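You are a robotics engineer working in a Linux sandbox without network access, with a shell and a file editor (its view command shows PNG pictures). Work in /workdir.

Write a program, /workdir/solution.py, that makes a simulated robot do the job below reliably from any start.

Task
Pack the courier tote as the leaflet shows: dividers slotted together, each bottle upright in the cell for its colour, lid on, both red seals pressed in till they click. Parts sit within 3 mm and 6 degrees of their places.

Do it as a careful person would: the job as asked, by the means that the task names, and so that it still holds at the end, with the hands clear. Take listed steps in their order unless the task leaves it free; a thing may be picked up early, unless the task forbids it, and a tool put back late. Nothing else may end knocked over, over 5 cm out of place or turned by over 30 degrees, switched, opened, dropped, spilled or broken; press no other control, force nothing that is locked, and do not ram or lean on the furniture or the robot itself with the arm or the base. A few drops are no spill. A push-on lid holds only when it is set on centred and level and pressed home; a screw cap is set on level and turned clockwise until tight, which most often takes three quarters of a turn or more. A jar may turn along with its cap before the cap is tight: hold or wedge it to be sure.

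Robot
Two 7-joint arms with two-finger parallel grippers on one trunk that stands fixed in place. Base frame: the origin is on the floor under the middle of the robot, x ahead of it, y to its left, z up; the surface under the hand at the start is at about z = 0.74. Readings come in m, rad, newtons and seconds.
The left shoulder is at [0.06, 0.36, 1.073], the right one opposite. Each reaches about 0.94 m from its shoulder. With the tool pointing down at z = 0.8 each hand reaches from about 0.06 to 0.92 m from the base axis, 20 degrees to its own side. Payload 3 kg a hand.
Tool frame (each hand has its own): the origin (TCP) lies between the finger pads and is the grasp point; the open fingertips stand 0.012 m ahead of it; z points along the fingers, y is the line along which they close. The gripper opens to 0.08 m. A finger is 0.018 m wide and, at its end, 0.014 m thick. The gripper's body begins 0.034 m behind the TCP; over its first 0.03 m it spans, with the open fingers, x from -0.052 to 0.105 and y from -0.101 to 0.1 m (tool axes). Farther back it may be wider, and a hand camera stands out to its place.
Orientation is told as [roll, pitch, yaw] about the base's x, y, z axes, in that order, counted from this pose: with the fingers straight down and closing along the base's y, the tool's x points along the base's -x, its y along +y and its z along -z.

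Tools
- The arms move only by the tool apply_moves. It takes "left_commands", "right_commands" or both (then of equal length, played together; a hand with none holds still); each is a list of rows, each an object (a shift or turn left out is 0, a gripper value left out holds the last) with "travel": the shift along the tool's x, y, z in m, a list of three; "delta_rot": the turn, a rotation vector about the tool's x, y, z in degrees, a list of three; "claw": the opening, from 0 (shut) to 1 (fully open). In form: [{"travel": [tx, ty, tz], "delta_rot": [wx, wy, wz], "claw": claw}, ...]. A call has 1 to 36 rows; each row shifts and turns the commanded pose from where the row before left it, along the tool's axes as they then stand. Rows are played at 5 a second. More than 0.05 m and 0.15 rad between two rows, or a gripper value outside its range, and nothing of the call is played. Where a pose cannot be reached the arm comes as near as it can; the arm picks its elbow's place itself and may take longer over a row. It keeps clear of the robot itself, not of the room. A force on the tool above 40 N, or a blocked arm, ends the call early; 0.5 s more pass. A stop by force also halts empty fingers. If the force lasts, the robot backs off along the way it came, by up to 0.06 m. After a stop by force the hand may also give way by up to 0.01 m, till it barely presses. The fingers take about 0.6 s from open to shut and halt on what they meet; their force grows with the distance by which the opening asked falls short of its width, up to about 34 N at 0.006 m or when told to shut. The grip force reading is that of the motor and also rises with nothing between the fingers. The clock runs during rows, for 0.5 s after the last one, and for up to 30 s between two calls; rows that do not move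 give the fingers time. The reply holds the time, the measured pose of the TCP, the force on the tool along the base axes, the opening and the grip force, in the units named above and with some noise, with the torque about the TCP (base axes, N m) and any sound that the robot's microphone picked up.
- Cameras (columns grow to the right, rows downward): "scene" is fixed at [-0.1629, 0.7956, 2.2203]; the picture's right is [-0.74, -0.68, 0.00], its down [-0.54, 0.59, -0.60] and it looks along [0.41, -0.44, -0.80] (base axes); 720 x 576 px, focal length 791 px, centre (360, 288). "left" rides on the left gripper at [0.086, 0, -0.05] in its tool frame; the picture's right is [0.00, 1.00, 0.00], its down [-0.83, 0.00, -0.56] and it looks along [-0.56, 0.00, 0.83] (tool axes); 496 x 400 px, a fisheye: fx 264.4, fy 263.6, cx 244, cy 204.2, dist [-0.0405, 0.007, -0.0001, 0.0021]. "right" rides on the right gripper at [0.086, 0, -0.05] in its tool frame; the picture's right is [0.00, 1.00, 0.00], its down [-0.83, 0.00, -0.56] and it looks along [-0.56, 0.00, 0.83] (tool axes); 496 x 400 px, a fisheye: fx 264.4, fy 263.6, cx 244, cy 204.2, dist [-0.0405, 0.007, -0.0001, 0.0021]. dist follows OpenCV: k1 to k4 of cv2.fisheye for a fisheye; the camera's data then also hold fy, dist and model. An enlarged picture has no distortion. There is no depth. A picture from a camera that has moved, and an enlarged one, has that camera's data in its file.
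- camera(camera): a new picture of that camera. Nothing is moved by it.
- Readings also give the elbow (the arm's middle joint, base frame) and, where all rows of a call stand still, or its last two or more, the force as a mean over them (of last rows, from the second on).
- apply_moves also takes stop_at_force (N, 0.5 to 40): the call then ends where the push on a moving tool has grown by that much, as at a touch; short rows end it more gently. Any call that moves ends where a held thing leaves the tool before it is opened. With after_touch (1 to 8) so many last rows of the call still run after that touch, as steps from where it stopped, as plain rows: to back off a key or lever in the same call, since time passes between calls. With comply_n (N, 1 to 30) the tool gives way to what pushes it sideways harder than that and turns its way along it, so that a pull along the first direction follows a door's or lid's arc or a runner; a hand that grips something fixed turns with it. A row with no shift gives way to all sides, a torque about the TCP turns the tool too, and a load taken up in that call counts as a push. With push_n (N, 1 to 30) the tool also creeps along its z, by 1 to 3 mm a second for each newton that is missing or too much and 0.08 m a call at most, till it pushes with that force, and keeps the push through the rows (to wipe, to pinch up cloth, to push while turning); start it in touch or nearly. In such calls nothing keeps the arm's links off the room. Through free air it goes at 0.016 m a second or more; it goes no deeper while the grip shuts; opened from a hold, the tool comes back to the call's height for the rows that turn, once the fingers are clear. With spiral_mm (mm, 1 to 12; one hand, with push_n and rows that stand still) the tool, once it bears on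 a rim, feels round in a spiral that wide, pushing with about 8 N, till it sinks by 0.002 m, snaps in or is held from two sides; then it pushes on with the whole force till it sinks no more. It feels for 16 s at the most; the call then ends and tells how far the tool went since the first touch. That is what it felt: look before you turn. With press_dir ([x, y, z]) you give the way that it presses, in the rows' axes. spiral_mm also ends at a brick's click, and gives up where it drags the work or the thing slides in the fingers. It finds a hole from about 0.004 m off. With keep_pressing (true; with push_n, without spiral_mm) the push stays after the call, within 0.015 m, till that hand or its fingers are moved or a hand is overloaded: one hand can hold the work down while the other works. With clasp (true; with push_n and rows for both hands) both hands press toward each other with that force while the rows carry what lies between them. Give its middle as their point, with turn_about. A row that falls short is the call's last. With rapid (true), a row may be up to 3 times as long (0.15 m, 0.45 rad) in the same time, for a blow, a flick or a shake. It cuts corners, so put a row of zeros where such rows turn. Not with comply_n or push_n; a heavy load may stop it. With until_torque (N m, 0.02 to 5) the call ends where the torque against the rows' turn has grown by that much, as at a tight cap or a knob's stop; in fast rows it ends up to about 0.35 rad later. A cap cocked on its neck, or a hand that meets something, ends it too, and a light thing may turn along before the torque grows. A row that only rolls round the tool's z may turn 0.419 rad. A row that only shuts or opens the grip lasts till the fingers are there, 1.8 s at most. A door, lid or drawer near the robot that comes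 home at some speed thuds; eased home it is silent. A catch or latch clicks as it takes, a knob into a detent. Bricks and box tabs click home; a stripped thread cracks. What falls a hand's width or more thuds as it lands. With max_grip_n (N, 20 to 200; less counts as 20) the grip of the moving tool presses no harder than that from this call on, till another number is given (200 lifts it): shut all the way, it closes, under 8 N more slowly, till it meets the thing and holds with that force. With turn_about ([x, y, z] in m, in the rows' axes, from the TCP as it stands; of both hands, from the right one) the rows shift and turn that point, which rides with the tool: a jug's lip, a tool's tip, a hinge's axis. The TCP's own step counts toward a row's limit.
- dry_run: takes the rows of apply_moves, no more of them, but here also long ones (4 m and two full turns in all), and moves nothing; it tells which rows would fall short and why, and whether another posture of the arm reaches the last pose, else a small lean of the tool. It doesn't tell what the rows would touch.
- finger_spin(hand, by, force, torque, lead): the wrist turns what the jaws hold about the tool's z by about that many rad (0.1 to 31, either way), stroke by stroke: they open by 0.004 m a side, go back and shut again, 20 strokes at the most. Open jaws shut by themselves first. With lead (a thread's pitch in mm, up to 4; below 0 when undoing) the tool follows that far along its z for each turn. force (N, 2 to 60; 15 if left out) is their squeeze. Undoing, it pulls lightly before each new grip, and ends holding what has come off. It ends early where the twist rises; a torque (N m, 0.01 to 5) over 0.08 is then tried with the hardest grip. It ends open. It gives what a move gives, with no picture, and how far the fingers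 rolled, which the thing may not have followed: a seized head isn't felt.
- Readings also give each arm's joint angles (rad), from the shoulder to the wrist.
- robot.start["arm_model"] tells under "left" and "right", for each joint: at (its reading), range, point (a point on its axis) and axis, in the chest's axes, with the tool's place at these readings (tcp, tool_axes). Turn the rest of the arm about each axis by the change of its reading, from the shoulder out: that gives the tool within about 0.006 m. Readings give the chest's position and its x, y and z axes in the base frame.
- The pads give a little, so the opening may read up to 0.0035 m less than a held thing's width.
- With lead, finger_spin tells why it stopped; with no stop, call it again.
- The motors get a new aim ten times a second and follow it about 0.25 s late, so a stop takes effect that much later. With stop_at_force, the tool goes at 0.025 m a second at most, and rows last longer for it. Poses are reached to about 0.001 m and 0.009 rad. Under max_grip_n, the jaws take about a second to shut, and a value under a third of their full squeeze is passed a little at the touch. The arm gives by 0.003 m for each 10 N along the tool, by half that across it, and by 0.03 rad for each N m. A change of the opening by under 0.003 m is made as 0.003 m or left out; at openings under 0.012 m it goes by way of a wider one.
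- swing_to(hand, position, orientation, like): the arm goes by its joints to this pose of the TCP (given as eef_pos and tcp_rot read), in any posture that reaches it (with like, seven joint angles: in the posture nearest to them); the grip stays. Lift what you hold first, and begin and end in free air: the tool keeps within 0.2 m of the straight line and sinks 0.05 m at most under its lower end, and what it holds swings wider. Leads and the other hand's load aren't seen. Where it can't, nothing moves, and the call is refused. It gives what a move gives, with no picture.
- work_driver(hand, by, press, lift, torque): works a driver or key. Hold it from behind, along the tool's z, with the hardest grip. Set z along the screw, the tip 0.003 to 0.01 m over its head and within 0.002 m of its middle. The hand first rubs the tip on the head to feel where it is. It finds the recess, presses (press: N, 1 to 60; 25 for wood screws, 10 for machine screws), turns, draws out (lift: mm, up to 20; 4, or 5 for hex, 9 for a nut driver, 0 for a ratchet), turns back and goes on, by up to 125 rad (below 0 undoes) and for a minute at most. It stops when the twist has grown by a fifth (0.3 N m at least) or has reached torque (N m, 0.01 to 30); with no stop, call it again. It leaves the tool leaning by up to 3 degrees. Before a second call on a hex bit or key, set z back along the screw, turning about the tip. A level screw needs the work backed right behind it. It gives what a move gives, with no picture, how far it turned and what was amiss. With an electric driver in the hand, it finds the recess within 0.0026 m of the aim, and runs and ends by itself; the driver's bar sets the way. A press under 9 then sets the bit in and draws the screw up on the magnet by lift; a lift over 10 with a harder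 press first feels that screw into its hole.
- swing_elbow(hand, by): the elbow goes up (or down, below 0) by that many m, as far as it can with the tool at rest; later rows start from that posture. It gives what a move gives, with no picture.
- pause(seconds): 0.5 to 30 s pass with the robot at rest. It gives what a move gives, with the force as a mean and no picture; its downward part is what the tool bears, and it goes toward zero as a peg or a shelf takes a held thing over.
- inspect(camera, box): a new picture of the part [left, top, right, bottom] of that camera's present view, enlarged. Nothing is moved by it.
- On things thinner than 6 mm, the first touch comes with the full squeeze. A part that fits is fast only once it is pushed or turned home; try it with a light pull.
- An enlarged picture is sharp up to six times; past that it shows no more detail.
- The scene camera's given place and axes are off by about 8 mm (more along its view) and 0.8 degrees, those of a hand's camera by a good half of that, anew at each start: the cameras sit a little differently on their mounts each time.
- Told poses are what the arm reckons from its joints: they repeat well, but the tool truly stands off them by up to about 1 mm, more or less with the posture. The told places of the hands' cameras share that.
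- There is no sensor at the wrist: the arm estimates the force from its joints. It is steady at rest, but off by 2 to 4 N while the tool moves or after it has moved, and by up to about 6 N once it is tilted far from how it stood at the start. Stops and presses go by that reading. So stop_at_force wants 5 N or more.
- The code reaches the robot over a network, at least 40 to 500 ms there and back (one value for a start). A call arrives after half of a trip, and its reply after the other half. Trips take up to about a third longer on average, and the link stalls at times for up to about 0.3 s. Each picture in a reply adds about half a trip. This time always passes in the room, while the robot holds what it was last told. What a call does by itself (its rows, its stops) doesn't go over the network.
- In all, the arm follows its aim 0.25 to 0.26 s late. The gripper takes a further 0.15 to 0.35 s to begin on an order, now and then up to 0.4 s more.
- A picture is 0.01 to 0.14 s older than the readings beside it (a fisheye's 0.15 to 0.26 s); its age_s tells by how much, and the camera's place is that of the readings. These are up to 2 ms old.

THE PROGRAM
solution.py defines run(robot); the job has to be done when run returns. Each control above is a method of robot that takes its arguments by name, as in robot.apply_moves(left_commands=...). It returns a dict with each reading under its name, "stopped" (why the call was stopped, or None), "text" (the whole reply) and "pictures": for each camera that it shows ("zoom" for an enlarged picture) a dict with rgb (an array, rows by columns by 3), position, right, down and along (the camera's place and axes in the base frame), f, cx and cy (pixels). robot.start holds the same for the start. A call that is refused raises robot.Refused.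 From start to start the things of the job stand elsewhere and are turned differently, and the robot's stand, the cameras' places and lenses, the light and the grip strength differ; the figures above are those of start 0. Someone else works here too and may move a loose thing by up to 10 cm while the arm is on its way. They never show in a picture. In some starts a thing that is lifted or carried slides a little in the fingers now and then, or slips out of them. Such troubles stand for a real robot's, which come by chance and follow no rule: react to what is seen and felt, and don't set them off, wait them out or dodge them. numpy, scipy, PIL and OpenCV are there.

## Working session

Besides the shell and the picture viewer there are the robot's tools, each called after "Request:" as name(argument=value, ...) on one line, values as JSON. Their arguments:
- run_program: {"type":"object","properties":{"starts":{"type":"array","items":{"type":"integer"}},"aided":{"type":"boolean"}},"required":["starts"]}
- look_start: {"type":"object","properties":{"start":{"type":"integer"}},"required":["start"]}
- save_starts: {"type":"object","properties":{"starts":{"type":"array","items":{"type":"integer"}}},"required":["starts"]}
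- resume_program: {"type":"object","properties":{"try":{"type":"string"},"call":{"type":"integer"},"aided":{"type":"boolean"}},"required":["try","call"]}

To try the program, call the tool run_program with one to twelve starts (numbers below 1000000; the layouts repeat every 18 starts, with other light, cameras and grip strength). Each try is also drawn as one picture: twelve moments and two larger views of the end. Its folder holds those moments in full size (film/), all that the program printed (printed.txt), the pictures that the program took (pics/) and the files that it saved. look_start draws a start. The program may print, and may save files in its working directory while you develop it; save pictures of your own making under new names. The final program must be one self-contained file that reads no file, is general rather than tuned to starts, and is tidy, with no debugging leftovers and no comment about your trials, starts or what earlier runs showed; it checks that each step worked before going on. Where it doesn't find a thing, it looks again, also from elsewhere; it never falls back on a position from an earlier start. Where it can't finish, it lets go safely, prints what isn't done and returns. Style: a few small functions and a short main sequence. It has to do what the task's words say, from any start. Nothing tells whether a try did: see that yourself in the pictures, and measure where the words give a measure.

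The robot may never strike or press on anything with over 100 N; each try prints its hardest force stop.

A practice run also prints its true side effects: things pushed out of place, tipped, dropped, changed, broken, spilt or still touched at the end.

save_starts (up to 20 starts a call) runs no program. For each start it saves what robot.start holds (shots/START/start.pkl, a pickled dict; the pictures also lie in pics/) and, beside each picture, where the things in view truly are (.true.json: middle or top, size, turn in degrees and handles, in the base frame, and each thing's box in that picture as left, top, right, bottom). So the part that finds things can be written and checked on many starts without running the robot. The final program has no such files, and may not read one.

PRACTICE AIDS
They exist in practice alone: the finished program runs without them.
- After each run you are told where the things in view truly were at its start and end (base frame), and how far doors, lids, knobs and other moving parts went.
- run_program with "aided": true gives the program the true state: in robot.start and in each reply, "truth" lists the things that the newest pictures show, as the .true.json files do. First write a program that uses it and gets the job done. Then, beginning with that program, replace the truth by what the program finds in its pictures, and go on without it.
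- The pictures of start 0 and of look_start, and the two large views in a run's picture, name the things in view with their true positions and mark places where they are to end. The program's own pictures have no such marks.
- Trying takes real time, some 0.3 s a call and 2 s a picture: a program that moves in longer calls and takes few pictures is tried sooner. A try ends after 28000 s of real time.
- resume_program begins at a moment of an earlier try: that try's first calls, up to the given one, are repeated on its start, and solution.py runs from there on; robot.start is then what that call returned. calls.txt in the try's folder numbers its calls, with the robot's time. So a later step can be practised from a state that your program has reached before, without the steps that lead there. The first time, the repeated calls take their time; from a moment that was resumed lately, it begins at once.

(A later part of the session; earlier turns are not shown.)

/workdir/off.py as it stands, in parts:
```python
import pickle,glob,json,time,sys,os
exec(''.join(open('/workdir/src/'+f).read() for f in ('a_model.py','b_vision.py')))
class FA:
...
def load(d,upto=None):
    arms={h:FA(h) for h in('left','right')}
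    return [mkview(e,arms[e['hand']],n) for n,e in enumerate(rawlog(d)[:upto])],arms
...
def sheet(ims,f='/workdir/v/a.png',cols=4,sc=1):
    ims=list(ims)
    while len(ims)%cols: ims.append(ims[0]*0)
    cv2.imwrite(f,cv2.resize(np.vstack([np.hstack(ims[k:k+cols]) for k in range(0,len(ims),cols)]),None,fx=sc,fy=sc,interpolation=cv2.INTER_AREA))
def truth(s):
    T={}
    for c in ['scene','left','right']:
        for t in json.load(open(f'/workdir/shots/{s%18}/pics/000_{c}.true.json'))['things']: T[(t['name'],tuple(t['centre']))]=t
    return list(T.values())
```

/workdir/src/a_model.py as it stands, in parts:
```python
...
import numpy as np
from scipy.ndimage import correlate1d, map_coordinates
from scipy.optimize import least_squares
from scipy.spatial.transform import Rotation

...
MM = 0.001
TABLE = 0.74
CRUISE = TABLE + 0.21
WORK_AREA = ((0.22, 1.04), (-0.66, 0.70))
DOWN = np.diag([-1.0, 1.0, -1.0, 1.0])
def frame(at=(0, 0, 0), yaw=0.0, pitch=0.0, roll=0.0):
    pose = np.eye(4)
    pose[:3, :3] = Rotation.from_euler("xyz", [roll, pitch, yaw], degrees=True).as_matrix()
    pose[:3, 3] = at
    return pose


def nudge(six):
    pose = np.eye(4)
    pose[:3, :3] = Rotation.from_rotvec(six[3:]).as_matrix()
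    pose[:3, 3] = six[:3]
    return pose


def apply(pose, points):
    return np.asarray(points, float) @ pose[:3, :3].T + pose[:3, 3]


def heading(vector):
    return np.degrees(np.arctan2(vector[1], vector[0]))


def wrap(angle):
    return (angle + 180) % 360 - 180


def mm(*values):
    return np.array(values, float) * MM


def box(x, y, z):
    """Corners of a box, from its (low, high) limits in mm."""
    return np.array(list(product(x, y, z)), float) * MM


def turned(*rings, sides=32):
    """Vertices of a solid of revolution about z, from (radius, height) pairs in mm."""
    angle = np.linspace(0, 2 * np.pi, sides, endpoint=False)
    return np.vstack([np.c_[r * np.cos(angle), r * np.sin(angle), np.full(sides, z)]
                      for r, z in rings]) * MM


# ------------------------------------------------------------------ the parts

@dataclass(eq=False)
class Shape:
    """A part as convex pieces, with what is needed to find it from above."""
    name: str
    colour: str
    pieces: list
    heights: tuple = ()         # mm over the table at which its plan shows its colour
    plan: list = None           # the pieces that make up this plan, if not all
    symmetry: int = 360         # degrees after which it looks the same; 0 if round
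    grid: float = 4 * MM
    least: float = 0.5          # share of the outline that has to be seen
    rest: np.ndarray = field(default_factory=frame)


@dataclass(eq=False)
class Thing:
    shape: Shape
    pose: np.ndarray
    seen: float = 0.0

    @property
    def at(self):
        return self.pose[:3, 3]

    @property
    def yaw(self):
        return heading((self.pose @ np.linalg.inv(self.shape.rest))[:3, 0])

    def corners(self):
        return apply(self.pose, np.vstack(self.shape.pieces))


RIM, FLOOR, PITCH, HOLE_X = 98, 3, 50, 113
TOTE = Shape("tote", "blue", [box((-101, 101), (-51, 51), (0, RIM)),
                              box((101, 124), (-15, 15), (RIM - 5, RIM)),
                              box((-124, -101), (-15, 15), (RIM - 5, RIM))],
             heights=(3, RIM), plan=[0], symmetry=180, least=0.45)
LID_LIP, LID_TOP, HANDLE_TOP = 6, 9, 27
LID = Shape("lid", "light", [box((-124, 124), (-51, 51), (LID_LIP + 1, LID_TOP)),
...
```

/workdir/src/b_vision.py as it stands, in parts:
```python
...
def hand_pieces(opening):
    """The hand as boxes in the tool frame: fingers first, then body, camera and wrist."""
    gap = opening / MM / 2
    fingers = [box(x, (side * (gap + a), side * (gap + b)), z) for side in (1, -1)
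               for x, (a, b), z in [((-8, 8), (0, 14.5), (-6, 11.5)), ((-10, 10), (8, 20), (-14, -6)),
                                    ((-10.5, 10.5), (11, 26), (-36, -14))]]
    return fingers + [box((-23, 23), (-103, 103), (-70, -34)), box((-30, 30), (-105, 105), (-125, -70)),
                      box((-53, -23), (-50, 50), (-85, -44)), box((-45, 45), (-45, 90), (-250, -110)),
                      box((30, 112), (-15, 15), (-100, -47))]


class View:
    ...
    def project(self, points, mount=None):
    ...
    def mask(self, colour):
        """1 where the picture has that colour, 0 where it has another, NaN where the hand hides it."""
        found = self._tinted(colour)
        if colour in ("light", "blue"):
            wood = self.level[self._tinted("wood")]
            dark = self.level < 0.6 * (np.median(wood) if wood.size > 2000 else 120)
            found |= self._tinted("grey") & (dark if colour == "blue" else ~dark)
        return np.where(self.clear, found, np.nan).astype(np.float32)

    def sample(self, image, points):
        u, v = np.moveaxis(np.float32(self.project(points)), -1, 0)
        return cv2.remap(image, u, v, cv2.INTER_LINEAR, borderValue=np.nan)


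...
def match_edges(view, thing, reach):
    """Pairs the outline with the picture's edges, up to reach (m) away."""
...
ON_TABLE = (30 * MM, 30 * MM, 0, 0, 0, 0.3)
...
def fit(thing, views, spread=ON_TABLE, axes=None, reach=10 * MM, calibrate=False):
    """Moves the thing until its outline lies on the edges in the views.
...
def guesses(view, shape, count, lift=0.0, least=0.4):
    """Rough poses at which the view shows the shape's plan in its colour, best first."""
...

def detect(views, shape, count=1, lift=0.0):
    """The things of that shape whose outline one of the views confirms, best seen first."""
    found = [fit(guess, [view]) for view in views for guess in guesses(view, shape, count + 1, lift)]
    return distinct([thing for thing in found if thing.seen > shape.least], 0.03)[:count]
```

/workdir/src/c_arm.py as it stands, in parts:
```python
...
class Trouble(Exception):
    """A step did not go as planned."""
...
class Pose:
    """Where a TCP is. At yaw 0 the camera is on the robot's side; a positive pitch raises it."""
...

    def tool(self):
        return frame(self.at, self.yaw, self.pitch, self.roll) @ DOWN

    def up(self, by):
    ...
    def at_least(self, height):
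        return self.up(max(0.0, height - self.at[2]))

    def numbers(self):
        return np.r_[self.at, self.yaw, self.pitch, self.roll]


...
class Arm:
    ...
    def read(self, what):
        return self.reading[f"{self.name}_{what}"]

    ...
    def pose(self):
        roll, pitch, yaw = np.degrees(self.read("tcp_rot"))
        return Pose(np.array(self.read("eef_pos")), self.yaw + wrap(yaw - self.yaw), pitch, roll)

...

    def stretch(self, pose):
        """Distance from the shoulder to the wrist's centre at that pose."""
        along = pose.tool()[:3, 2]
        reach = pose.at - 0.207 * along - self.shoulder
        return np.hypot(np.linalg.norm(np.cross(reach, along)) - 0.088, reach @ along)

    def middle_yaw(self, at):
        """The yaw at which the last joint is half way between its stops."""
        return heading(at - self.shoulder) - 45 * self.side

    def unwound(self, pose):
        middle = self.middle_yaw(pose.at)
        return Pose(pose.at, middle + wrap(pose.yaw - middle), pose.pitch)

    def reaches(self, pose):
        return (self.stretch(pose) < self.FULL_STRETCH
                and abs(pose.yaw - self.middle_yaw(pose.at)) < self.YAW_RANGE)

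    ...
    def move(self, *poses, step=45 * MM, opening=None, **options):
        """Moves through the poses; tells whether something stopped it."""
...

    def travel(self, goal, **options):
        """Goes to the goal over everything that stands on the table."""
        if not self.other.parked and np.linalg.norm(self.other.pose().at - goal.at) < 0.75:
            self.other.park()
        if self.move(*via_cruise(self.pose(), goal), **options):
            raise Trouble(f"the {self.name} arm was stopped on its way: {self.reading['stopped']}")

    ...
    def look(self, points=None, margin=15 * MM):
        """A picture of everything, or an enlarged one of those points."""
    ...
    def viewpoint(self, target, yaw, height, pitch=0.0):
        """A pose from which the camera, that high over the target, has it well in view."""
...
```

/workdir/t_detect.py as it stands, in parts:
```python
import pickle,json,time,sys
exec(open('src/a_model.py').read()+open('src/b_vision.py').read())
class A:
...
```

View /workdir/v/a.png

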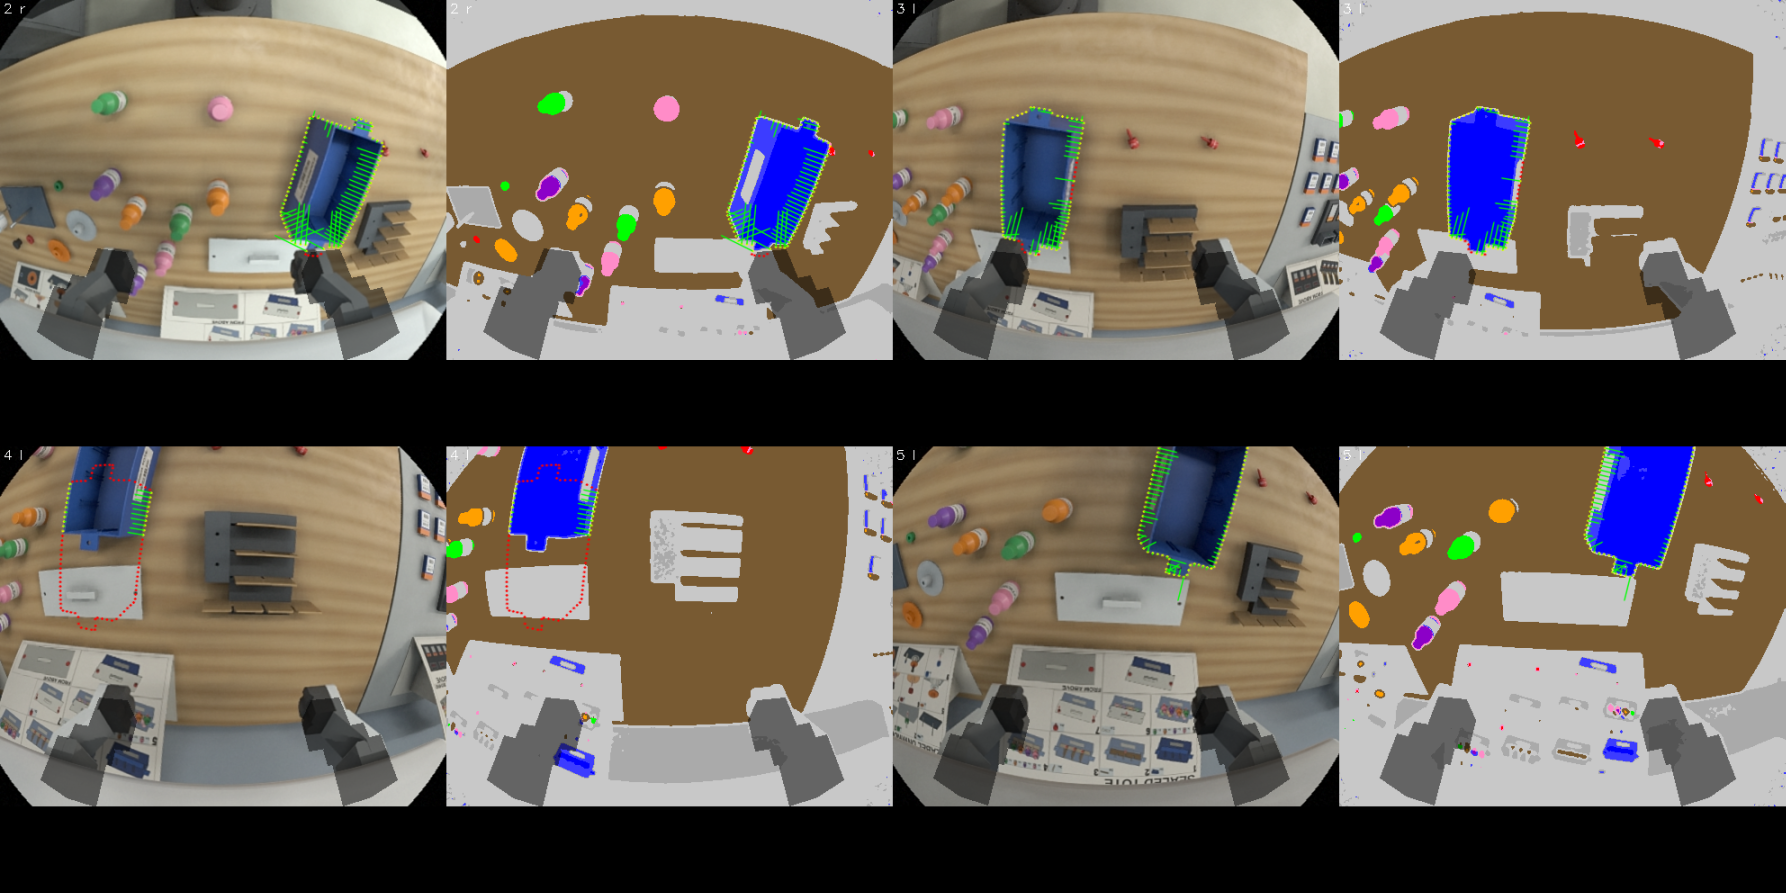

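```bash
cd /workdir; cat > t5.py <<'E'
from off import *
for s in range(18):
    d=pickle.load(open(f'shots/{s}/start.pkl','rb'))
    t=[t for t in truth(s) if t['name']=='courier tote'][0]
    p=d['pictures']['left'];q=d['pictures']['right']
    print(s,{k:v for k,v in t.items() if k not in('name','box')},np.round(d['chest position'],3),round(p['f'],1),round(p['fy'],1),np.round(p['dist'],3),round(q['f'],1))
E
python3 t5.py
```

```text
0 {'centre': [0.504, 0.057, 0.789], 'size': [0.248, 0.102, 0.098], 'yaw': 124.0, 'tilt': 0, 'foot_top_z': [0.74, 0.838]} [0.    0.    1.073] 264.4 263.6 [-0.04   0.007 -0.     0.002] 264.4
1 {'centre': [0.608, -0.04, 0.789], 'size': [0.248, 0.102, 0.098], 'yaw': 103.0, 'tilt': 0, 'foot_top_z': [0.74, 0.838]} [-0.     0.     1.073] 264.4 263.6 [-0.04   0.007 -0.     0.002] 264.4
2 {'centre': [0.686, 0.077, 0.789], 'size': [0.248, 0.102, 0.098], 'yaw': 89.0, 'tilt': 0, 'foot_top_z': [0.74, 0.838]} [-0.    -0.     1.073] 264.4 263.6 [-0.04   0.007 -0.     0.002] 264.4
3 {'centre': [0.694, 0.049, 0.789], 'size': [0.248, 0.102, 0.098], 'yaw': -85.0, 'tilt': 0, 'foot_top_z': [0.74, 0.838]} [-0.    -0.     1.073] 264.4 263.6 [-0.04   0.007 -0.     0.002] 264.4
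4 {'centre': [0.535, -0.002, 0.789], 'size': [0.248, 0.102, 0.098], 'yaw': 69.0, 'tilt': 0, 'foot_top_z': [0.74, 0.838]} [ 0.    -0.     1.073] 264.4 263.6 [-0.04   0.007 -0.     0.002] 264.4
5 {'centre': [0.575, 0.178, 0.789], 'size': [0.248, 0.102, 0.098], 'yaw': -12.0, 'tilt': 0, 'foot_top_z': [0.74, 0.838]} [0.    0.    1.073] 264.4 263.6 [-0.04   0.007 -0.     0.002] 264.4
6 {'centre': [0.571, 0.037, 0.789], 'size': [0.248, 0.102, 0.098], 'yaw': -89.0, 'tilt': 0, 'foot_top_z': [0.74, 0.838]} [0.    0.    1.073] 264.4 263.6 [-0.04   0.007 -0.     0.002] 264.4
7 {'centre': [0.628, 0.002, 0.789], 'size': [0.248, 0.102, 0.098], 'yaw': -86.0, 'tilt': 0, 'foot_top_z': [0.74, 0.838]} [-0.     0.     1.073] 264.4 263.6 [-0.04   0.007 -0.     0.002] 264.4
8 {'centre': [0.509, -0.095, 0.789], 'size': [0.248, 0.102, 0.098], 'yaw': -17.0, 'tilt': 0, 'foot_top_z': [0.74, 0.838]} [ 0.    -0.     1.073] 264.4 263.6 [-0.04   0.007 -0.     0.002] 264.4
9 {'centre': [0.618, 0.031, 0.789], 'size': [0.248, 0.102, 0.098], 'yaw': -90.0, 'tilt': 0, 'foot_top_z': [0.74, 0.838]} [-0.     0.     1.073] 264.4 263.6 [-0.04   0.007 -0.     0.002] 264.4
10 {'centre': [0.52, 0.056, 0.789], 'size': [0.248, 0.102, 0.098], 'yaw': 156.0, 'tilt': 0, 'foot_top_z': [0.74, 0.838]} [0.    0.    1.073] 264.4 263.6 [-0.04   0.007 -0.     0.002] 264.4
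11 {'centre': [0.424, -0.002, 0.789], 'size': [0.248, 0.102, 0.098], 'yaw': -30.0, 'tilt': 0, 'foot_top_z': [0.74, 0.838]} [-0.     0.     1.073] 264.4 263.6 [-0.04   0.007 -0.     0.002] 264.4
12 {'centre': [0.678, 0.151, 0.789], 'size': [0.248, 0.102, 0.098], 'yaw': -93.0, 'tilt': 0, 'foot_top_z': [0.74, 0.838]} [-0.     0.     1.073] 264.4 263.6 [-0.04   0.007 -0.     0.002] 264.4
13 {'centre': [0.67, 0.102, 0.789], 'size': [0.248, 0.102, 0.098], 'yaw': -89.0, 'tilt': 0, 'foot_top_z': [0.74, 0.838]} [0.    0.    1.073] 264.4 263.6 [-0.04   0.007 -0.     0.002] 264.4
14 {'centre': [0.701, 0.059, 0.789], 'size': [0.248, 0.102, 0.098], 'yaw': -96.0, 'tilt': 0, 'foot_top_z': [0.74, 0.838]} [0.    0.    1.073] 264.4 263.6 [-0.04   0.007 -0.     0.002] 264.4
15 {'centre': [0.63, 0.055, 0.789], 'size': [0.248, 0.102, 0.098], 'yaw': -91.0, 'tilt': 0, 'foot_top_z': [0.74, 0.838]} [-0.     0.     1.073] 264.4 263.6 [-0.04   0.007 -0.     0.002] 264.4
16 {'centre': [0.611, 0.152, 0.789], 'size': [0.248, 0.102, 0.098], 'yaw': -97.0, 'tilt': 0, 'foot_top_z': [0.74, 0.838]} [0.    0.    1.073] 264.4 263.6 [-0.04   0.007 -0.     0.002] 264.4
17 {'centre': [0.577, -0.025, 0.789], 'size': [0.248, 0.102, 0.098], 'yaw': 177.0, 'tilt': 0, 'foot_top_z': [0.74, 0.838]} [-0.     0.     1.073] 264.4 263.6 [-0.04   0.007 -0.     0.002] 264.4
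```

```bash
cd /workdir; cat > t6.py <<'E'
from off import *
for s in (2,13,16):
    vs,arms=load('006_start%d'%s)
    tote=detect([v for v in vs if v.tag=='survey'],TOTE)[0]
    for h in ('left','right'):
        cv=[v for v in vs if v.tag=='cal' and v.arm.name==h]
        t=Thing(TOTE,tote.pose.copy()); fit(t,cv,calibrate=True); fit(t,cv,calibrate=True,reach=4*MM)
        al=cv+[v for v in vs if v.tag=='survey' and v.arm.name==h]
        M=[match_edges(v,t,2.5*MM)[0] for v in al]
        def res(x,usef,M):
            out=[]
            for v,P,T,N in M:
                c=np.array([v.lens['cx'],v.lens['cy']])-.5
                px=(v.project(apply(t.pose@nudge([x[0],x[1],x[10]*(usef>1),0,0,x[2]]),P),x[3:9])-c)*(1+x[9]*(usef>0))+c
                out.append(((px-T)*N).sum(1))
            return np.r_[np.concatenate(out),x[9],x[10]]
        for usef,MM_ in((0,M[:len(cv)]),(1,M[:len(cv)]),(2,M[:len(cv)]),(0,M),(1,M)):
            r=least_squares(res,np.r_[0,0,0,arms[h].mount,0,0],args=(usef,MM_),loss='cauchy',f_scale=.4,x_scale=1e-3)
            print(s,h,usef,len(MM_),np.round(r.x*1000,1),round(r.cost,1),np.round(np.median(np.abs(r.fun)),3))
E
python3 t6.py
```

```text
2 left 0 5 [ 0.  -0.   0.3 -0.6  3.7  2.8 -0.1 -9.3  9.6  0.   0. ] 47.2 0.287
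2 left 1 5 [-0.  -0.   0.1 -0.6  3.5  3.1 -0.7 -9.3  9.9 -1.5  0. ] 47.1 0.282
2 left 2 5 [-0.1  0.   0.2 -0.7  3.3  3.6 -0.7 -9.2  9.8 -2.4 -0.4] 45.8 0.255
2 left 0 8 [ 0.  -0.   5.2 -0.9  3.5  2.8 -0.7 -7.1  5.3  0.   0. ] 59.7 0.28
2 left 1 8 [-0.  -0.   5.6 -1.   3.3  3.1 -1.4 -6.7  5.1 -1.5  0. ] 59.4 0.278
2 right 0 4 [-0.  -0.  -0.1  0.9  0.4  7.4  1.7  5.6  1.   0.   0. ] 43.5 0.258
2 right 1 4 [-0.  -0.1  1.   0.7  1.   6.2  3.4  6.4  0.2  5.5  0. ] 41.3 0.249
2 right 2 4 [ 0.   0.   4.2  0.7  0.5  7.4  3.8  7.2 -2.9  3.1 -0.9] 39.5 0.228
2 right 0 7 [ 0.  -0.   6.6  0.6  0.4  7.3  1.5  8.2 -5.2  0.   0. ] 50.6 0.241
2 right 1 7 [ 0.  -0.1  6.8  0.5  0.5  6.9  1.7  8.6 -5.1  1.5  0. ] 50.2 0.246
13 left 0 5 [-0.  -0.   0.6  0.8 -1.7  9.1 -4.   7.5 -7.1  0.   0. ] 55.6 0.258
13 left 1 5 [-0.  -0.   0.6  0.8 -1.7  9.1 -4.   7.5 -7.  -0.   0. ] 55.6 0.259
13 left 2 5 [-0.   0.  -1.6  0.9 -2.1 10.2 -3.1  6.7 -5.1 -0.7 -1.2] 46.3 0.231
13 left 0 8 [-0.  -0.  -3.2  1.1 -1.5  9.1 -3.5  5.8 -3.7  0.   0. ] 65.9 0.259
13 left 1 8 [-0.1 -0.  -3.   1.  -1.7  9.4 -4.   6.1 -3.7 -1.2  0. ] 65.4 0.26
13 right 0 4 [ 0.  -0.  -0.9  4.4  2.2  1.4 -1.9 -9.8 11.5  0.   0. ] 50.0 0.261
13 right 1 4 [ 0.  -0.  -0.9  4.4  2.2  1.4 -1.9 -9.8 11.5 -0.   0. ] 50.0 0.261
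13 right 2 4 [ 0.   0.1  4.7  4.5  0.5  4.  -1.4 -8.5  6.2 -0.3 -3.1] 33.7 0.21
13 right 0 7 [ 0.1 -0.  10.4  3.7  2.2  1.2 -2.3 -5.   1.3  0.   0. ] 61.9 0.285
13 right 1 7 [ 0.1  0.1  9.7  4.2  2.   2.2 -2.5 -6.4  1.4 -3.9  0. ] 59.8 0.262
16 left 0 5 [-0.  -0.   1.   4.6 -2.2 -2.1 -5.6  1.3 -1.1  0.   0. ] 56.8 0.265
16 left 1 5 [-0.   0.   0.9  4.5 -2.6 -1.5 -6.9  1.6 -1.  -2.6  0. ] 55.7 0.262
16 left 2 5 [-0.   0.   0.4  4.7 -2.9 -0.7 -6.3  1.  -0.9 -3.2 -0.8] 53.6 0.258
16 left 0 8 [ 0.  -0.   3.9  4.5 -2.2 -2.1 -5.6  2.6 -3.7  0.   0. ] 74.6 0.292
16 left 1 8 [-0.   0.   3.7  4.3 -2.7 -1.3 -7.1  3.1 -3.3 -4.   0. ] 71.4 0.287
16 right 0 4 [ -0.    0.    2.8   3.6   1.7 -10.5   9.6  -7.7  -6.3   0.    0. ] 52.1 0.267
16 right 1 4 [ 0.1  0.1  1.6  4.   1.7 -9.2  9.8 -8.8 -5.7 -4.5  0. ] 51.7 0.252
16 right 2 4 [ 0.2  0.2 -0.1  4.1  0.7 -7.3 10.2 -9.4 -3.9 -5.9 -1.9] 44.0 0.192
16 right 0 7 [ -0.    0.   -1.7   3.5   1.6 -10.6   9.2  -8.6  -1.6   0.    0. ] 60.3 0.256
16 right 1 7 [  0.1   0.1  -2.7   4.1   1.6  -9.4   9.3 -10.1  -1.4  -4.    0. ] 59.8 0.267
```

```bash
cd /workdir; python3 - <<'E'
s=open('src/a_model.py').read()
a=s.index('# ------------------------------------------------------------------ the parts')
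s=s[:a]+'''# ------------------------------------------------------------------ the parts

@dataclass(eq=False)
class Shape:
    """A part as convex pieces, with what is needed to find it from above."""
    name: str
    colour: str
    pieces: list                # those that show its colour
    solid: list = None          # those that the hand has to keep off, if they differ
    heights: tuple = ()         # mm over the table at which its plan shows its colour
    plan: list = None           # the pieces that make up this plan, if not all
    symmetry: int = 360         # degrees after which it looks the same; 0 if round
    grid: float = 4 * MM
    least: float = 0.5          # share of the outline that has to be seen
    rest: np.ndarray = field(default_factory=frame)


@dataclass(eq=False)
class Thing:
    shape: Shape
    pose: np.ndarray
    seen: float = 0.0

    @property
    def at(self):
        return self.pose[:3, 3]

    @property
    def yaw(self):
        return heading((self.pose @ np.linalg.inv(self.shape.rest))[:3, 0])

    def corners(self):
        return apply(self.pose, np.vstack(self.shape.pieces))


RIM, FLOOR, PITCH, HOLE_X = 98, 3, 50, 113
TABS = [box((101 * end, 124 * end), (-14.8, 14.8), (RIM - 5, RIM)) for end in (1, -1)]
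WALLS = ([box((-101, 101), (48.5 * side, 51 * side), (0, RIM)) for side in (1, -1)]
         + [box((98.5 * end, 101 * end), (-51, 51), (0, RIM)) for end in (1, -1)])
TOTE = Shape("tote", "blue", [box((-101, 101), (-51, 51), (0, RIM))] + TABS, WALLS + TABS,
             heights=(3, RIM), plan=[0], symmetry=180, least=0.45)
LID_LIP, LID_TOP, HANDLE_TOP = 6, 9, 27
LID = Shape("lid", "light", [box((-124, 124), (-51, 51), (LID_LIP + 1, LID_TOP)),
                             box((-35, 35), (-7, 7), (LID_TOP, HANDLE_TOP))],
            heights=(LID_TOP,), symmetry=180, least=0.45)
RACK = Shape("rack", "grey", [box((-88.5, 88.5), (-55, 55), (0, 20)),
                              box((-88.5, 29.5), (-95.5, -55), (0, 26))], heights=(12,), least=0.35)
RACK_SLOTS, RACK_FLOOR, DIVIDER_HEIGHT = (66, 22, -22, -66), 5, 60
LONG_DIVIDER = Shape("long divider", "wood", [box((-97, 97), (-1.5, 1.5), (0, DIVIDER_HEIGHT))], symmetry=180)
SHORT_DIVIDER = Shape("short divider", "wood", [box((-47, 47), (-1.5, 1.5), (0, DIVIDER_HEIGHT))], symmetry=180)
BOTTLE_HEIGHT = 87
BOTTLE_PIECES = [turned((19, 41), (19, 56), (9, 68)), turned((11, 69), (11, BOTTLE_HEIGHT))]
BACK_ROW = ("pink", "purple", "orange", "green")    # from the left; the front row is its reverse
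BOTTLES = {colour: Shape(colour + " bottle", colour, BOTTLE_PIECES, heights=(50, 68, 86), plan=[1],
                         symmetry=0, grid=2 * MM) for colour in BACK_ROW}
SEAL_TIP = 28
SEAL = Shape("seal", "red", [turned((8, -8), (8, 8)), turned((2.5, -8), (2.5, -23), (0.9, -SEAL_TIP))],
             heights=(8,), grid=1.5 * MM, least=0.6, rest=frame(mm(0, 0, 8), pitch=-90))

'''
open('src/a_model.py','w').write(s)
s=open('src/b_vision.py').read()
s=s.replace("((-8, 8), (0, 14.5), (-6, 11.5))","((-9, 9), (0, 14.5), (-6, 12))").replace("(-250, -110)","(-200, -110)")
s=s.replace('''def detect(views, shape, count=1, lift=0.0):
    """The things of that shape whose outline one of the views confirms, best seen first."""
    found = [fit(guess, [view]) for view in views for guess in guesses(view, shape, count + 1, lift)]''','''def detect(views, shape, count=1, lift=0.0, spread=ON_TABLE):
    """The things of that shape whose outline one of the views confirms, best seen first."""
    found = [fit(guess, [view], spread) for view in views for guess in guesses(view, shape, count + 1, lift)]''')
s=s.replace("dark = self.level < 0.6 *","dark = self.level < 0.5 *")
open('src/b_vision.py','w').write(s)
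s=open('src/c_arm.py').read()
s=s.replace('''    def tool(self):
        return frame(self.at, self.yaw, self.pitch, self.roll) @ DOWN
''','''    @staticmethod
    def of(tool):
        roll, pitch, yaw = Rotation.from_matrix((tool @ DOWN)[:3, :3]).as_euler("xyz", degrees=True)
        return Pose(tool[:3, 3].copy(), yaw, pitch, roll)

    def tool(self):
        return frame(self.at, self.yaw, self.pitch, self.roll) @ DOWN
''')
a=s.index('    def stretch(self'); b=s.index('    def middle_yaw')
s=s[:a]+'''    def wrist(self, pose):
        """Where the wrist's centre is at that pose."""
        along = pose.tool()[:3, 2]
        flange = pose.at - 0.207 * along
        inward = np.cross(along, np.cross(self.shoulder - flange, along))
        return flange + 0.088 * inward / np.linalg.norm(inward)

    def stretch(self, pose):
        return np.linalg.norm(self.wrist(pose) - self.shoulder)

'''+s[b:]
s=s.replace("middle + wrap(pose.yaw - middle), pose.pitch)","middle + wrap(pose.yaw - middle), pose.pitch, pose.roll)")
s=s.replace('''    def travel(self''','''    def settle(self, goal):
        """Corrects what the joints' friction has left over."""
        for _ in range(3):
            miss = self.pose().numbers() - goal.numbers()
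            if np.linalg.norm(miss[:3]) > 0.35 * MM or np.abs(miss[3:]).max() > 0.15:
                self.move(goal)

    def feel(self, goal, force=7.0, step=5 * MM):
        """Moves toward the goal until it touches something; tells whether it did."""
        return self.move(goal, step=step, stop_at_force=force)

    def travel(self''')
open('src/c_arm.py','w').write(s)
E
cat > src/d_bench.py <<'E'
# ------------------------------------------------------------------ what stands where

SURVEY = {"right": [(0.52, -0.3), (0.78, -0.3), (0.52, -0.02)], "left": [(0.52, 0.3), (0.78, 0.34), (0.76, 0.06)]}
MAP_STEP = 4 * MM
MAP_X, MAP_Y = np.meshgrid(*[np.arange(low, high, MAP_STEP) for low, high in WORK_AREA])


def hand_points(opening):
    """Points on the hand's skin (tool frame), and the margin that each stands for."""
    points, margins = [], []
    for k, piece in enumerate(hand_pieces(opening)):
        low, high, step = piece.min(0), piece.max(0), (4 if k < 6 else 9) * MM
        cloud = np.array(list(product(*[np.linspace(a, b, int((b - a) / step) + 2) for a, b in zip(low, high)])))
        points.append(cloud[(np.isclose(cloud, low) | np.isclose(cloud, high)).any(1)])
        margins.append(np.full(len(points[-1]), 0 if k < 6 else 3 * MM))
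    return np.vstack(points), np.concatenate(margins)


def columns(thing):
    """Each solid piece of the thing as its top and the half-planes that bound its plan."""
    for piece in thing.shape.solid or thing.shape.pieces:
        points = apply(thing.pose, piece)
        yield points[:, 2].max(), ConvexHull(points[:, :2]).equations


class Bench:
    """What is known about the table and the parts on it."""

    def __init__(self, robot):
        self.left, self.right = self.arms = Arm(robot, "left"), Arm(robot, "right")
        self.left.other, self.right.other = self.right, self.left
        self.tote, self.loose, self.packed = None, [], []
        self.bare = self.back = None

    def overview(self, yaw=0.0):
        views = []
        for arm in self.arms[::-1]:
            for x, y in SURVEY[arm.name]:
                pose = arm.viewpoint(np.array([x, y, TABLE]), yaw * arm.side, 0.4, 10)
                if pose:
                    arm.travel(pose, opening=0.08)
                    views.append(arm.look())
        return views

    def calibrate(self, views):
        """Finds the tote, and by it how each camera sits on its hand."""
        found = detect(views, TOTE, spread=(30 * MM, 30 * MM, 10 * MM, 0, 0, 0.3))
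        if not found:
            raise Trouble("the tote is not to be seen")
        self.tote = found[0]
        self.tote.at[2] = TABLE
        top = self.tote.at + mm(0, 0, RIM)
        for arm in self.arms[::-1]:
            close = []
            for turn, height, pitch in ((100, 0.23, 0), (35, 0.3, 15), (-35, 0.2, 0), (-100, 0.25, 0), (0, 0.22, -20)):
                pose = arm.viewpoint(top, arm.middle_yaw(top) + turn * arm.side, height, pitch)
                if pose:
                    arm.travel(pose)
                    close.append(arm.look(self.tote.corners()))
            fit(self.tote, close, calibrate=True)
            fit(self.tote, close + [view for view in views if view.arm is arm], reach=4 * MM, calibrate=True)
            if min(match_edges(view, self.tote, 1.5 * MM)[1] for view in close) < TOTE.least:
                raise Trouble("the views of the tote do not agree")

    def take_stock(self, views):
        """Lists the parts that lie on the table, and maps what else stands there."""
        wanted = [(RACK, 1), (LID, 1), (SEAL, 2)] + [(shape, 2) for shape in BOTTLES.values()]
        self.loose = []
        for shape, count in wanted:
            self.loose += detect(views, shape, count - sum(thing.shape is shape for thing in self.packed))
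        table = np.dstack([MAP_X, MAP_Y, np.full(MAP_X.shape, TABLE)])
        self.bare = np.any([view.sample(view.mask("wood"), table) > 0.9 for view in views], axis=0)
        known = np.uint8(self.bare)
        for thing in self.loose + [self.tote]:
            cells = (thing.corners()[:, :2] - [MAP_X[0, 0], MAP_Y[0, 0]]) / MAP_STEP
            plan = cv2.fillConvexPoly(np.zeros_like(known), cv2.convexHull(np.int32(cells)), 1)
            known |= cv2.dilate(plan, np.ones((5, 5)))
        hidden = cv2.blur(np.float32(known == 0), (15, 1), anchor=(0, 0)) > 0.9
        starts = np.where(hidden & (MAP_X > 0.7), MAP_X, WORK_AREA[0][1]).min(1)
        self.back = minimum_filter1d(starts, 9)

    def of(self, shape):
        return [thing for thing in self.loose if thing.shape is shape]

    def clearance(self, arm, pose, hand, obstacles):
        """How far the hand at that pose, and on its way down to it, stays from everything."""
        points = np.vstack([apply(pose.tool(), hand[0]), arm.wrist(pose)])
        margins = np.r_[hand[1], 70 * MM]
        heights = points[:, 2] - margins
        if heights.min() < TABLE + 0.9 * MM:
            return -1.0
        leaning = np.interp(points[:, 1], MAP_Y[:, 0], self.back) + 0.6 * (heights - TABLE)
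        least = (leaning - points[:, 0] - margins).min()
        for top, sides in obstacles:
            low = heights < top + 1.5 * MM
            if low.any():
                least = min(least, ((points[low, :2] @ sides[:, :2].T + sides[:, 2]).max(1) - margins[low]).min())
        return least


# ------------------------------------------------------------------ choosing a grasp

@dataclass(eq=False)
class Hold:
    """A way to hold a part: the tool in the part's frame, and the openings that go with it."""
    tool: np.ndarray
    width: float
    spare: float                # added to the width on the way to the part
    slack: float                # added to it to let go
    cost: float = 0.0


@dataclass
class Plan:
    arm: Arm
    hold: Hold
    start: np.ndarray           # the part's pose, or one that looks the same
    goal: np.ndarray
    score: float

    def pose(self, part):
        return self.arm.unwound(Pose.of(part @ self.hold.tool))


def alike(pose, symmetry):
    return [pose @ frame(yaw=yaw) for yaw in range(0, 360, symmetry or 15)]


def best_pose(bench, arm, hold, parts, hand, obstacles, enough):
    """Of those poses of a part, the one at which the arm has most room and ease, with its score."""
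    rated = []
    for part in parts:
        pose = arm.unwound(Pose.of(part @ hold.tool))
        if arm.reaches(pose) and arm.reaches(pose.at_least(CRUISE)):
            room = bench.clearance(arm, pose, hand, obstacles)
            strain = (max(0.0, arm.stretch(pose) - 0.66) / 0.05
                      + max(0.0, abs(pose.yaw - arm.middle_yaw(pose.at)) - 60) / 200)
            if room > 0.15 * enough:
                rated.append((2 * np.sqrt(min(room / enough, 1.0)) - strain, part))
    return max(rated, key=lambda pair: pair[0], default=None)


def plans(bench, thing, holds, goals, enough=12 * MM):
    """The ways to bring the thing to one of the goals, best first."""
    others = [other for other in bench.loose + bench.packed + [bench.tote] if other is not thing]
    obstacles = [column for other in others for column in columns(other)]
    starts = alike(thing.pose, thing.shape.symmetry) if thing.pose[2, 2] > 0.9 else [thing.pose]
    found = []
    for hold in holds:
        hands = hand_points(hold.width + hold.spare), hand_points(hold.width + hold.slack)
        for arm in bench.arms:
            start = best_pose(bench, arm, hold, starts, hands[0], obstacles, 12 * MM)
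            goal = start and best_pose(bench, arm, hold, goals, hands[1], obstacles, enough)
            if goal:
                found.append(Plan(arm, hold, start[1], goal[1], start[0] + goal[0] - hold.cost))
    return sorted(found, key=lambda plan: -plan.score)


def holding(at, yaw=0.0, pitch=0.0, shift=(0, 0, 0)):
    """The tool in a part's frame, turned about that point and then shifted along its own axes (mm)."""
    return Pose(mm(*at), yaw, pitch).tool() @ frame(mm(*shift))


DIVIDER_HOLDS = [Hold(holding((0, 0, DIVIDER_HEIGHT - 3)), 3 * MM, 18 * MM, 12 * MM)]
BOTTLE_HOLDS = [Hold(holding((0, 0, BOTTLE_HEIGHT - 6), 0, pitch, (off, 0, -7)), 22 * MM, 14 * MM, 2 * MM,
                     abs(pitch) / 20 + abs(off) / 15) for pitch in (0, -10, 10, -18, 20) for off in (0, -5, 5)]
LID_HOLDS = [Hold(holding((0, 0, HANDLE_TOP - 10), yaw, pitch, (0, 0, -7 - abs(pitch) / 10)), width * MM,
                  10 * MM, 10 * MM, abs(pitch) / 25 + yaw / 200)
             for yaw, width in ((0, 14), (90, 70)) for pitch in (0, -12, 12, 24)]
SEAL_HOLDS = [Hold(np.linalg.inv(SEAL.rest) @ holding((0, 0, 8), 180, pitch, (3, 0, -7.5)), 16 * MM, 12 * MM, 10 * MM,
                   abs(pitch - 42) / 15) for pitch in (36, 42)]

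E
sed -i 's/from scipy.ndimage import correlate1d, map_coordinates/from scipy.ndimage import correlate1d, map_coordinates, minimum_filter1d/; s/from scipy.spatial.transform import Rotation/from scipy.spatial import ConvexHull\nfrom scipy.spatial.transform import Rotation/' src/a_model.py
sed -i "s/('a_model.py','b_vision.py')/('a_model.py','b_vision.py','c_arm.py','d_bench.py')/" off.py
cat >> off.py <<'E'
class FR:
    def __init__(s,st): s.start=pickle.load(open(f'/workdir/shots/{st%18}/start.pkl','rb'))
E
cat > t7.py <<'E'
from off import *
ims=[]
for s in (2,5,13,16):
    vs,arms=load('006_start%d'%s); sv=[v for v in vs if v.tag=='survey']
    b=Bench(FR(s)); t0=time.time()
    b.tote=detect(sv,TOTE,spread=(30*MM,30*MM,10*MM,0,0,.3))[0]; print(b.tote.at,b.tote.seen); b.tote.at[2]=TABLE
    for h in arms:
        fit(b.tote,[v for v in vs if v.arm.name==h],calibrate=True)
    b.take_stock(sv); print(s,round(time.time()-t0,1),'s')
    T=truth(s)
    for t in b.loose:
        nm={'rack':'long divider','lid':'tote lid','seal':'red seal'}.get(t.shape.name,t.shape.name)
        at=apply(t.pose,mm(66,0,0)) if t.shape is RACK else apply(t.pose,mm(0,0,-10)) if t.shape is SEAL else t.at
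        print('  %s %.1f/%.2f'%(t.shape.name[:6],1000*min(np.linalg.norm(at[:2]-k['centre'][:2]) for k in T if k['name']==nm),t.seen),end='')
    print()
    im=np.uint8(b.bare)[...,None]*np.uint8([60,100,140])
    for j,x in enumerate(b.back): im[j,min(int((x-MAP_X[0,0])/MAP_STEP),im.shape[1]-1)]=(0,0,255)
    for t in b.loose+[b.tote]:
        cv2.polylines(im,[cv2.convexHull(np.int32((t.corners()[:,:2]-[MAP_X[0,0],MAP_Y[0,0]])/MAP_STEP))],True,(0,255,0))
    ims.append(cv2.resize(im[::-1],None,fx=2,fy=2,interpolation=0))
sheet(ims)
E
python3 t7.py
```

```text
[0.68464442 0.07071039 0.74635934] 1.0
2 11.6 s
  rack 1.5/0.87  lid 1.7/1.00  seal 4.6/0.85  seal 1.7/0.78  pink b 3.0/0.98  pink b 1.3/0.98  purple 0.1/1.00  purple 1.2/1.00  orange 1.0/0.98  orange 2.4/0.96  green  1.0/1.00  green  1.1/1.00
[0.57865274 0.17701342 0.72826244] 0.9166666666666666
5 10.6 s
  rack 6.8/0.71  lid 2.2/1.00  seal 968.9/0.78  seal 6.4/0.70  pink b 3.0/1.00  pink b 4.0/0.97  purple 4.6/1.00  purple 3.1/1.00  orange 2.9/0.98  orange 8.1/0.98  green  3.0/1.00  green  3.5/1.00
[0.6654084  0.09970492 0.7498784 ] 1.0
13 11.3 s
  rack 1.4/0.77  lid 0.9/1.00  seal 0.6/0.76  seal 791.4/0.74  pink b 2.0/1.00  pink b 2.2/1.00  purple 1.9/1.00  purple 1.3/0.98  orange 1.6/1.00  orange 1.4/1.00  green  1.7/1.00  green  0.3/1.00
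[0.61109151 0.14586627 0.73838287] 1.0
16 11.1 s
  rack 0.7/0.90  lid 0.9/1.00  seal 761.8/0.75  pink b 2.4/1.00  pink b 1.2/0.95  purple 0.8/1.00  purple 1.6/1.00  orange 2.2/1.00  orange 1.4/0.98  green  0.6/1.00  green  1.2/1.00
```

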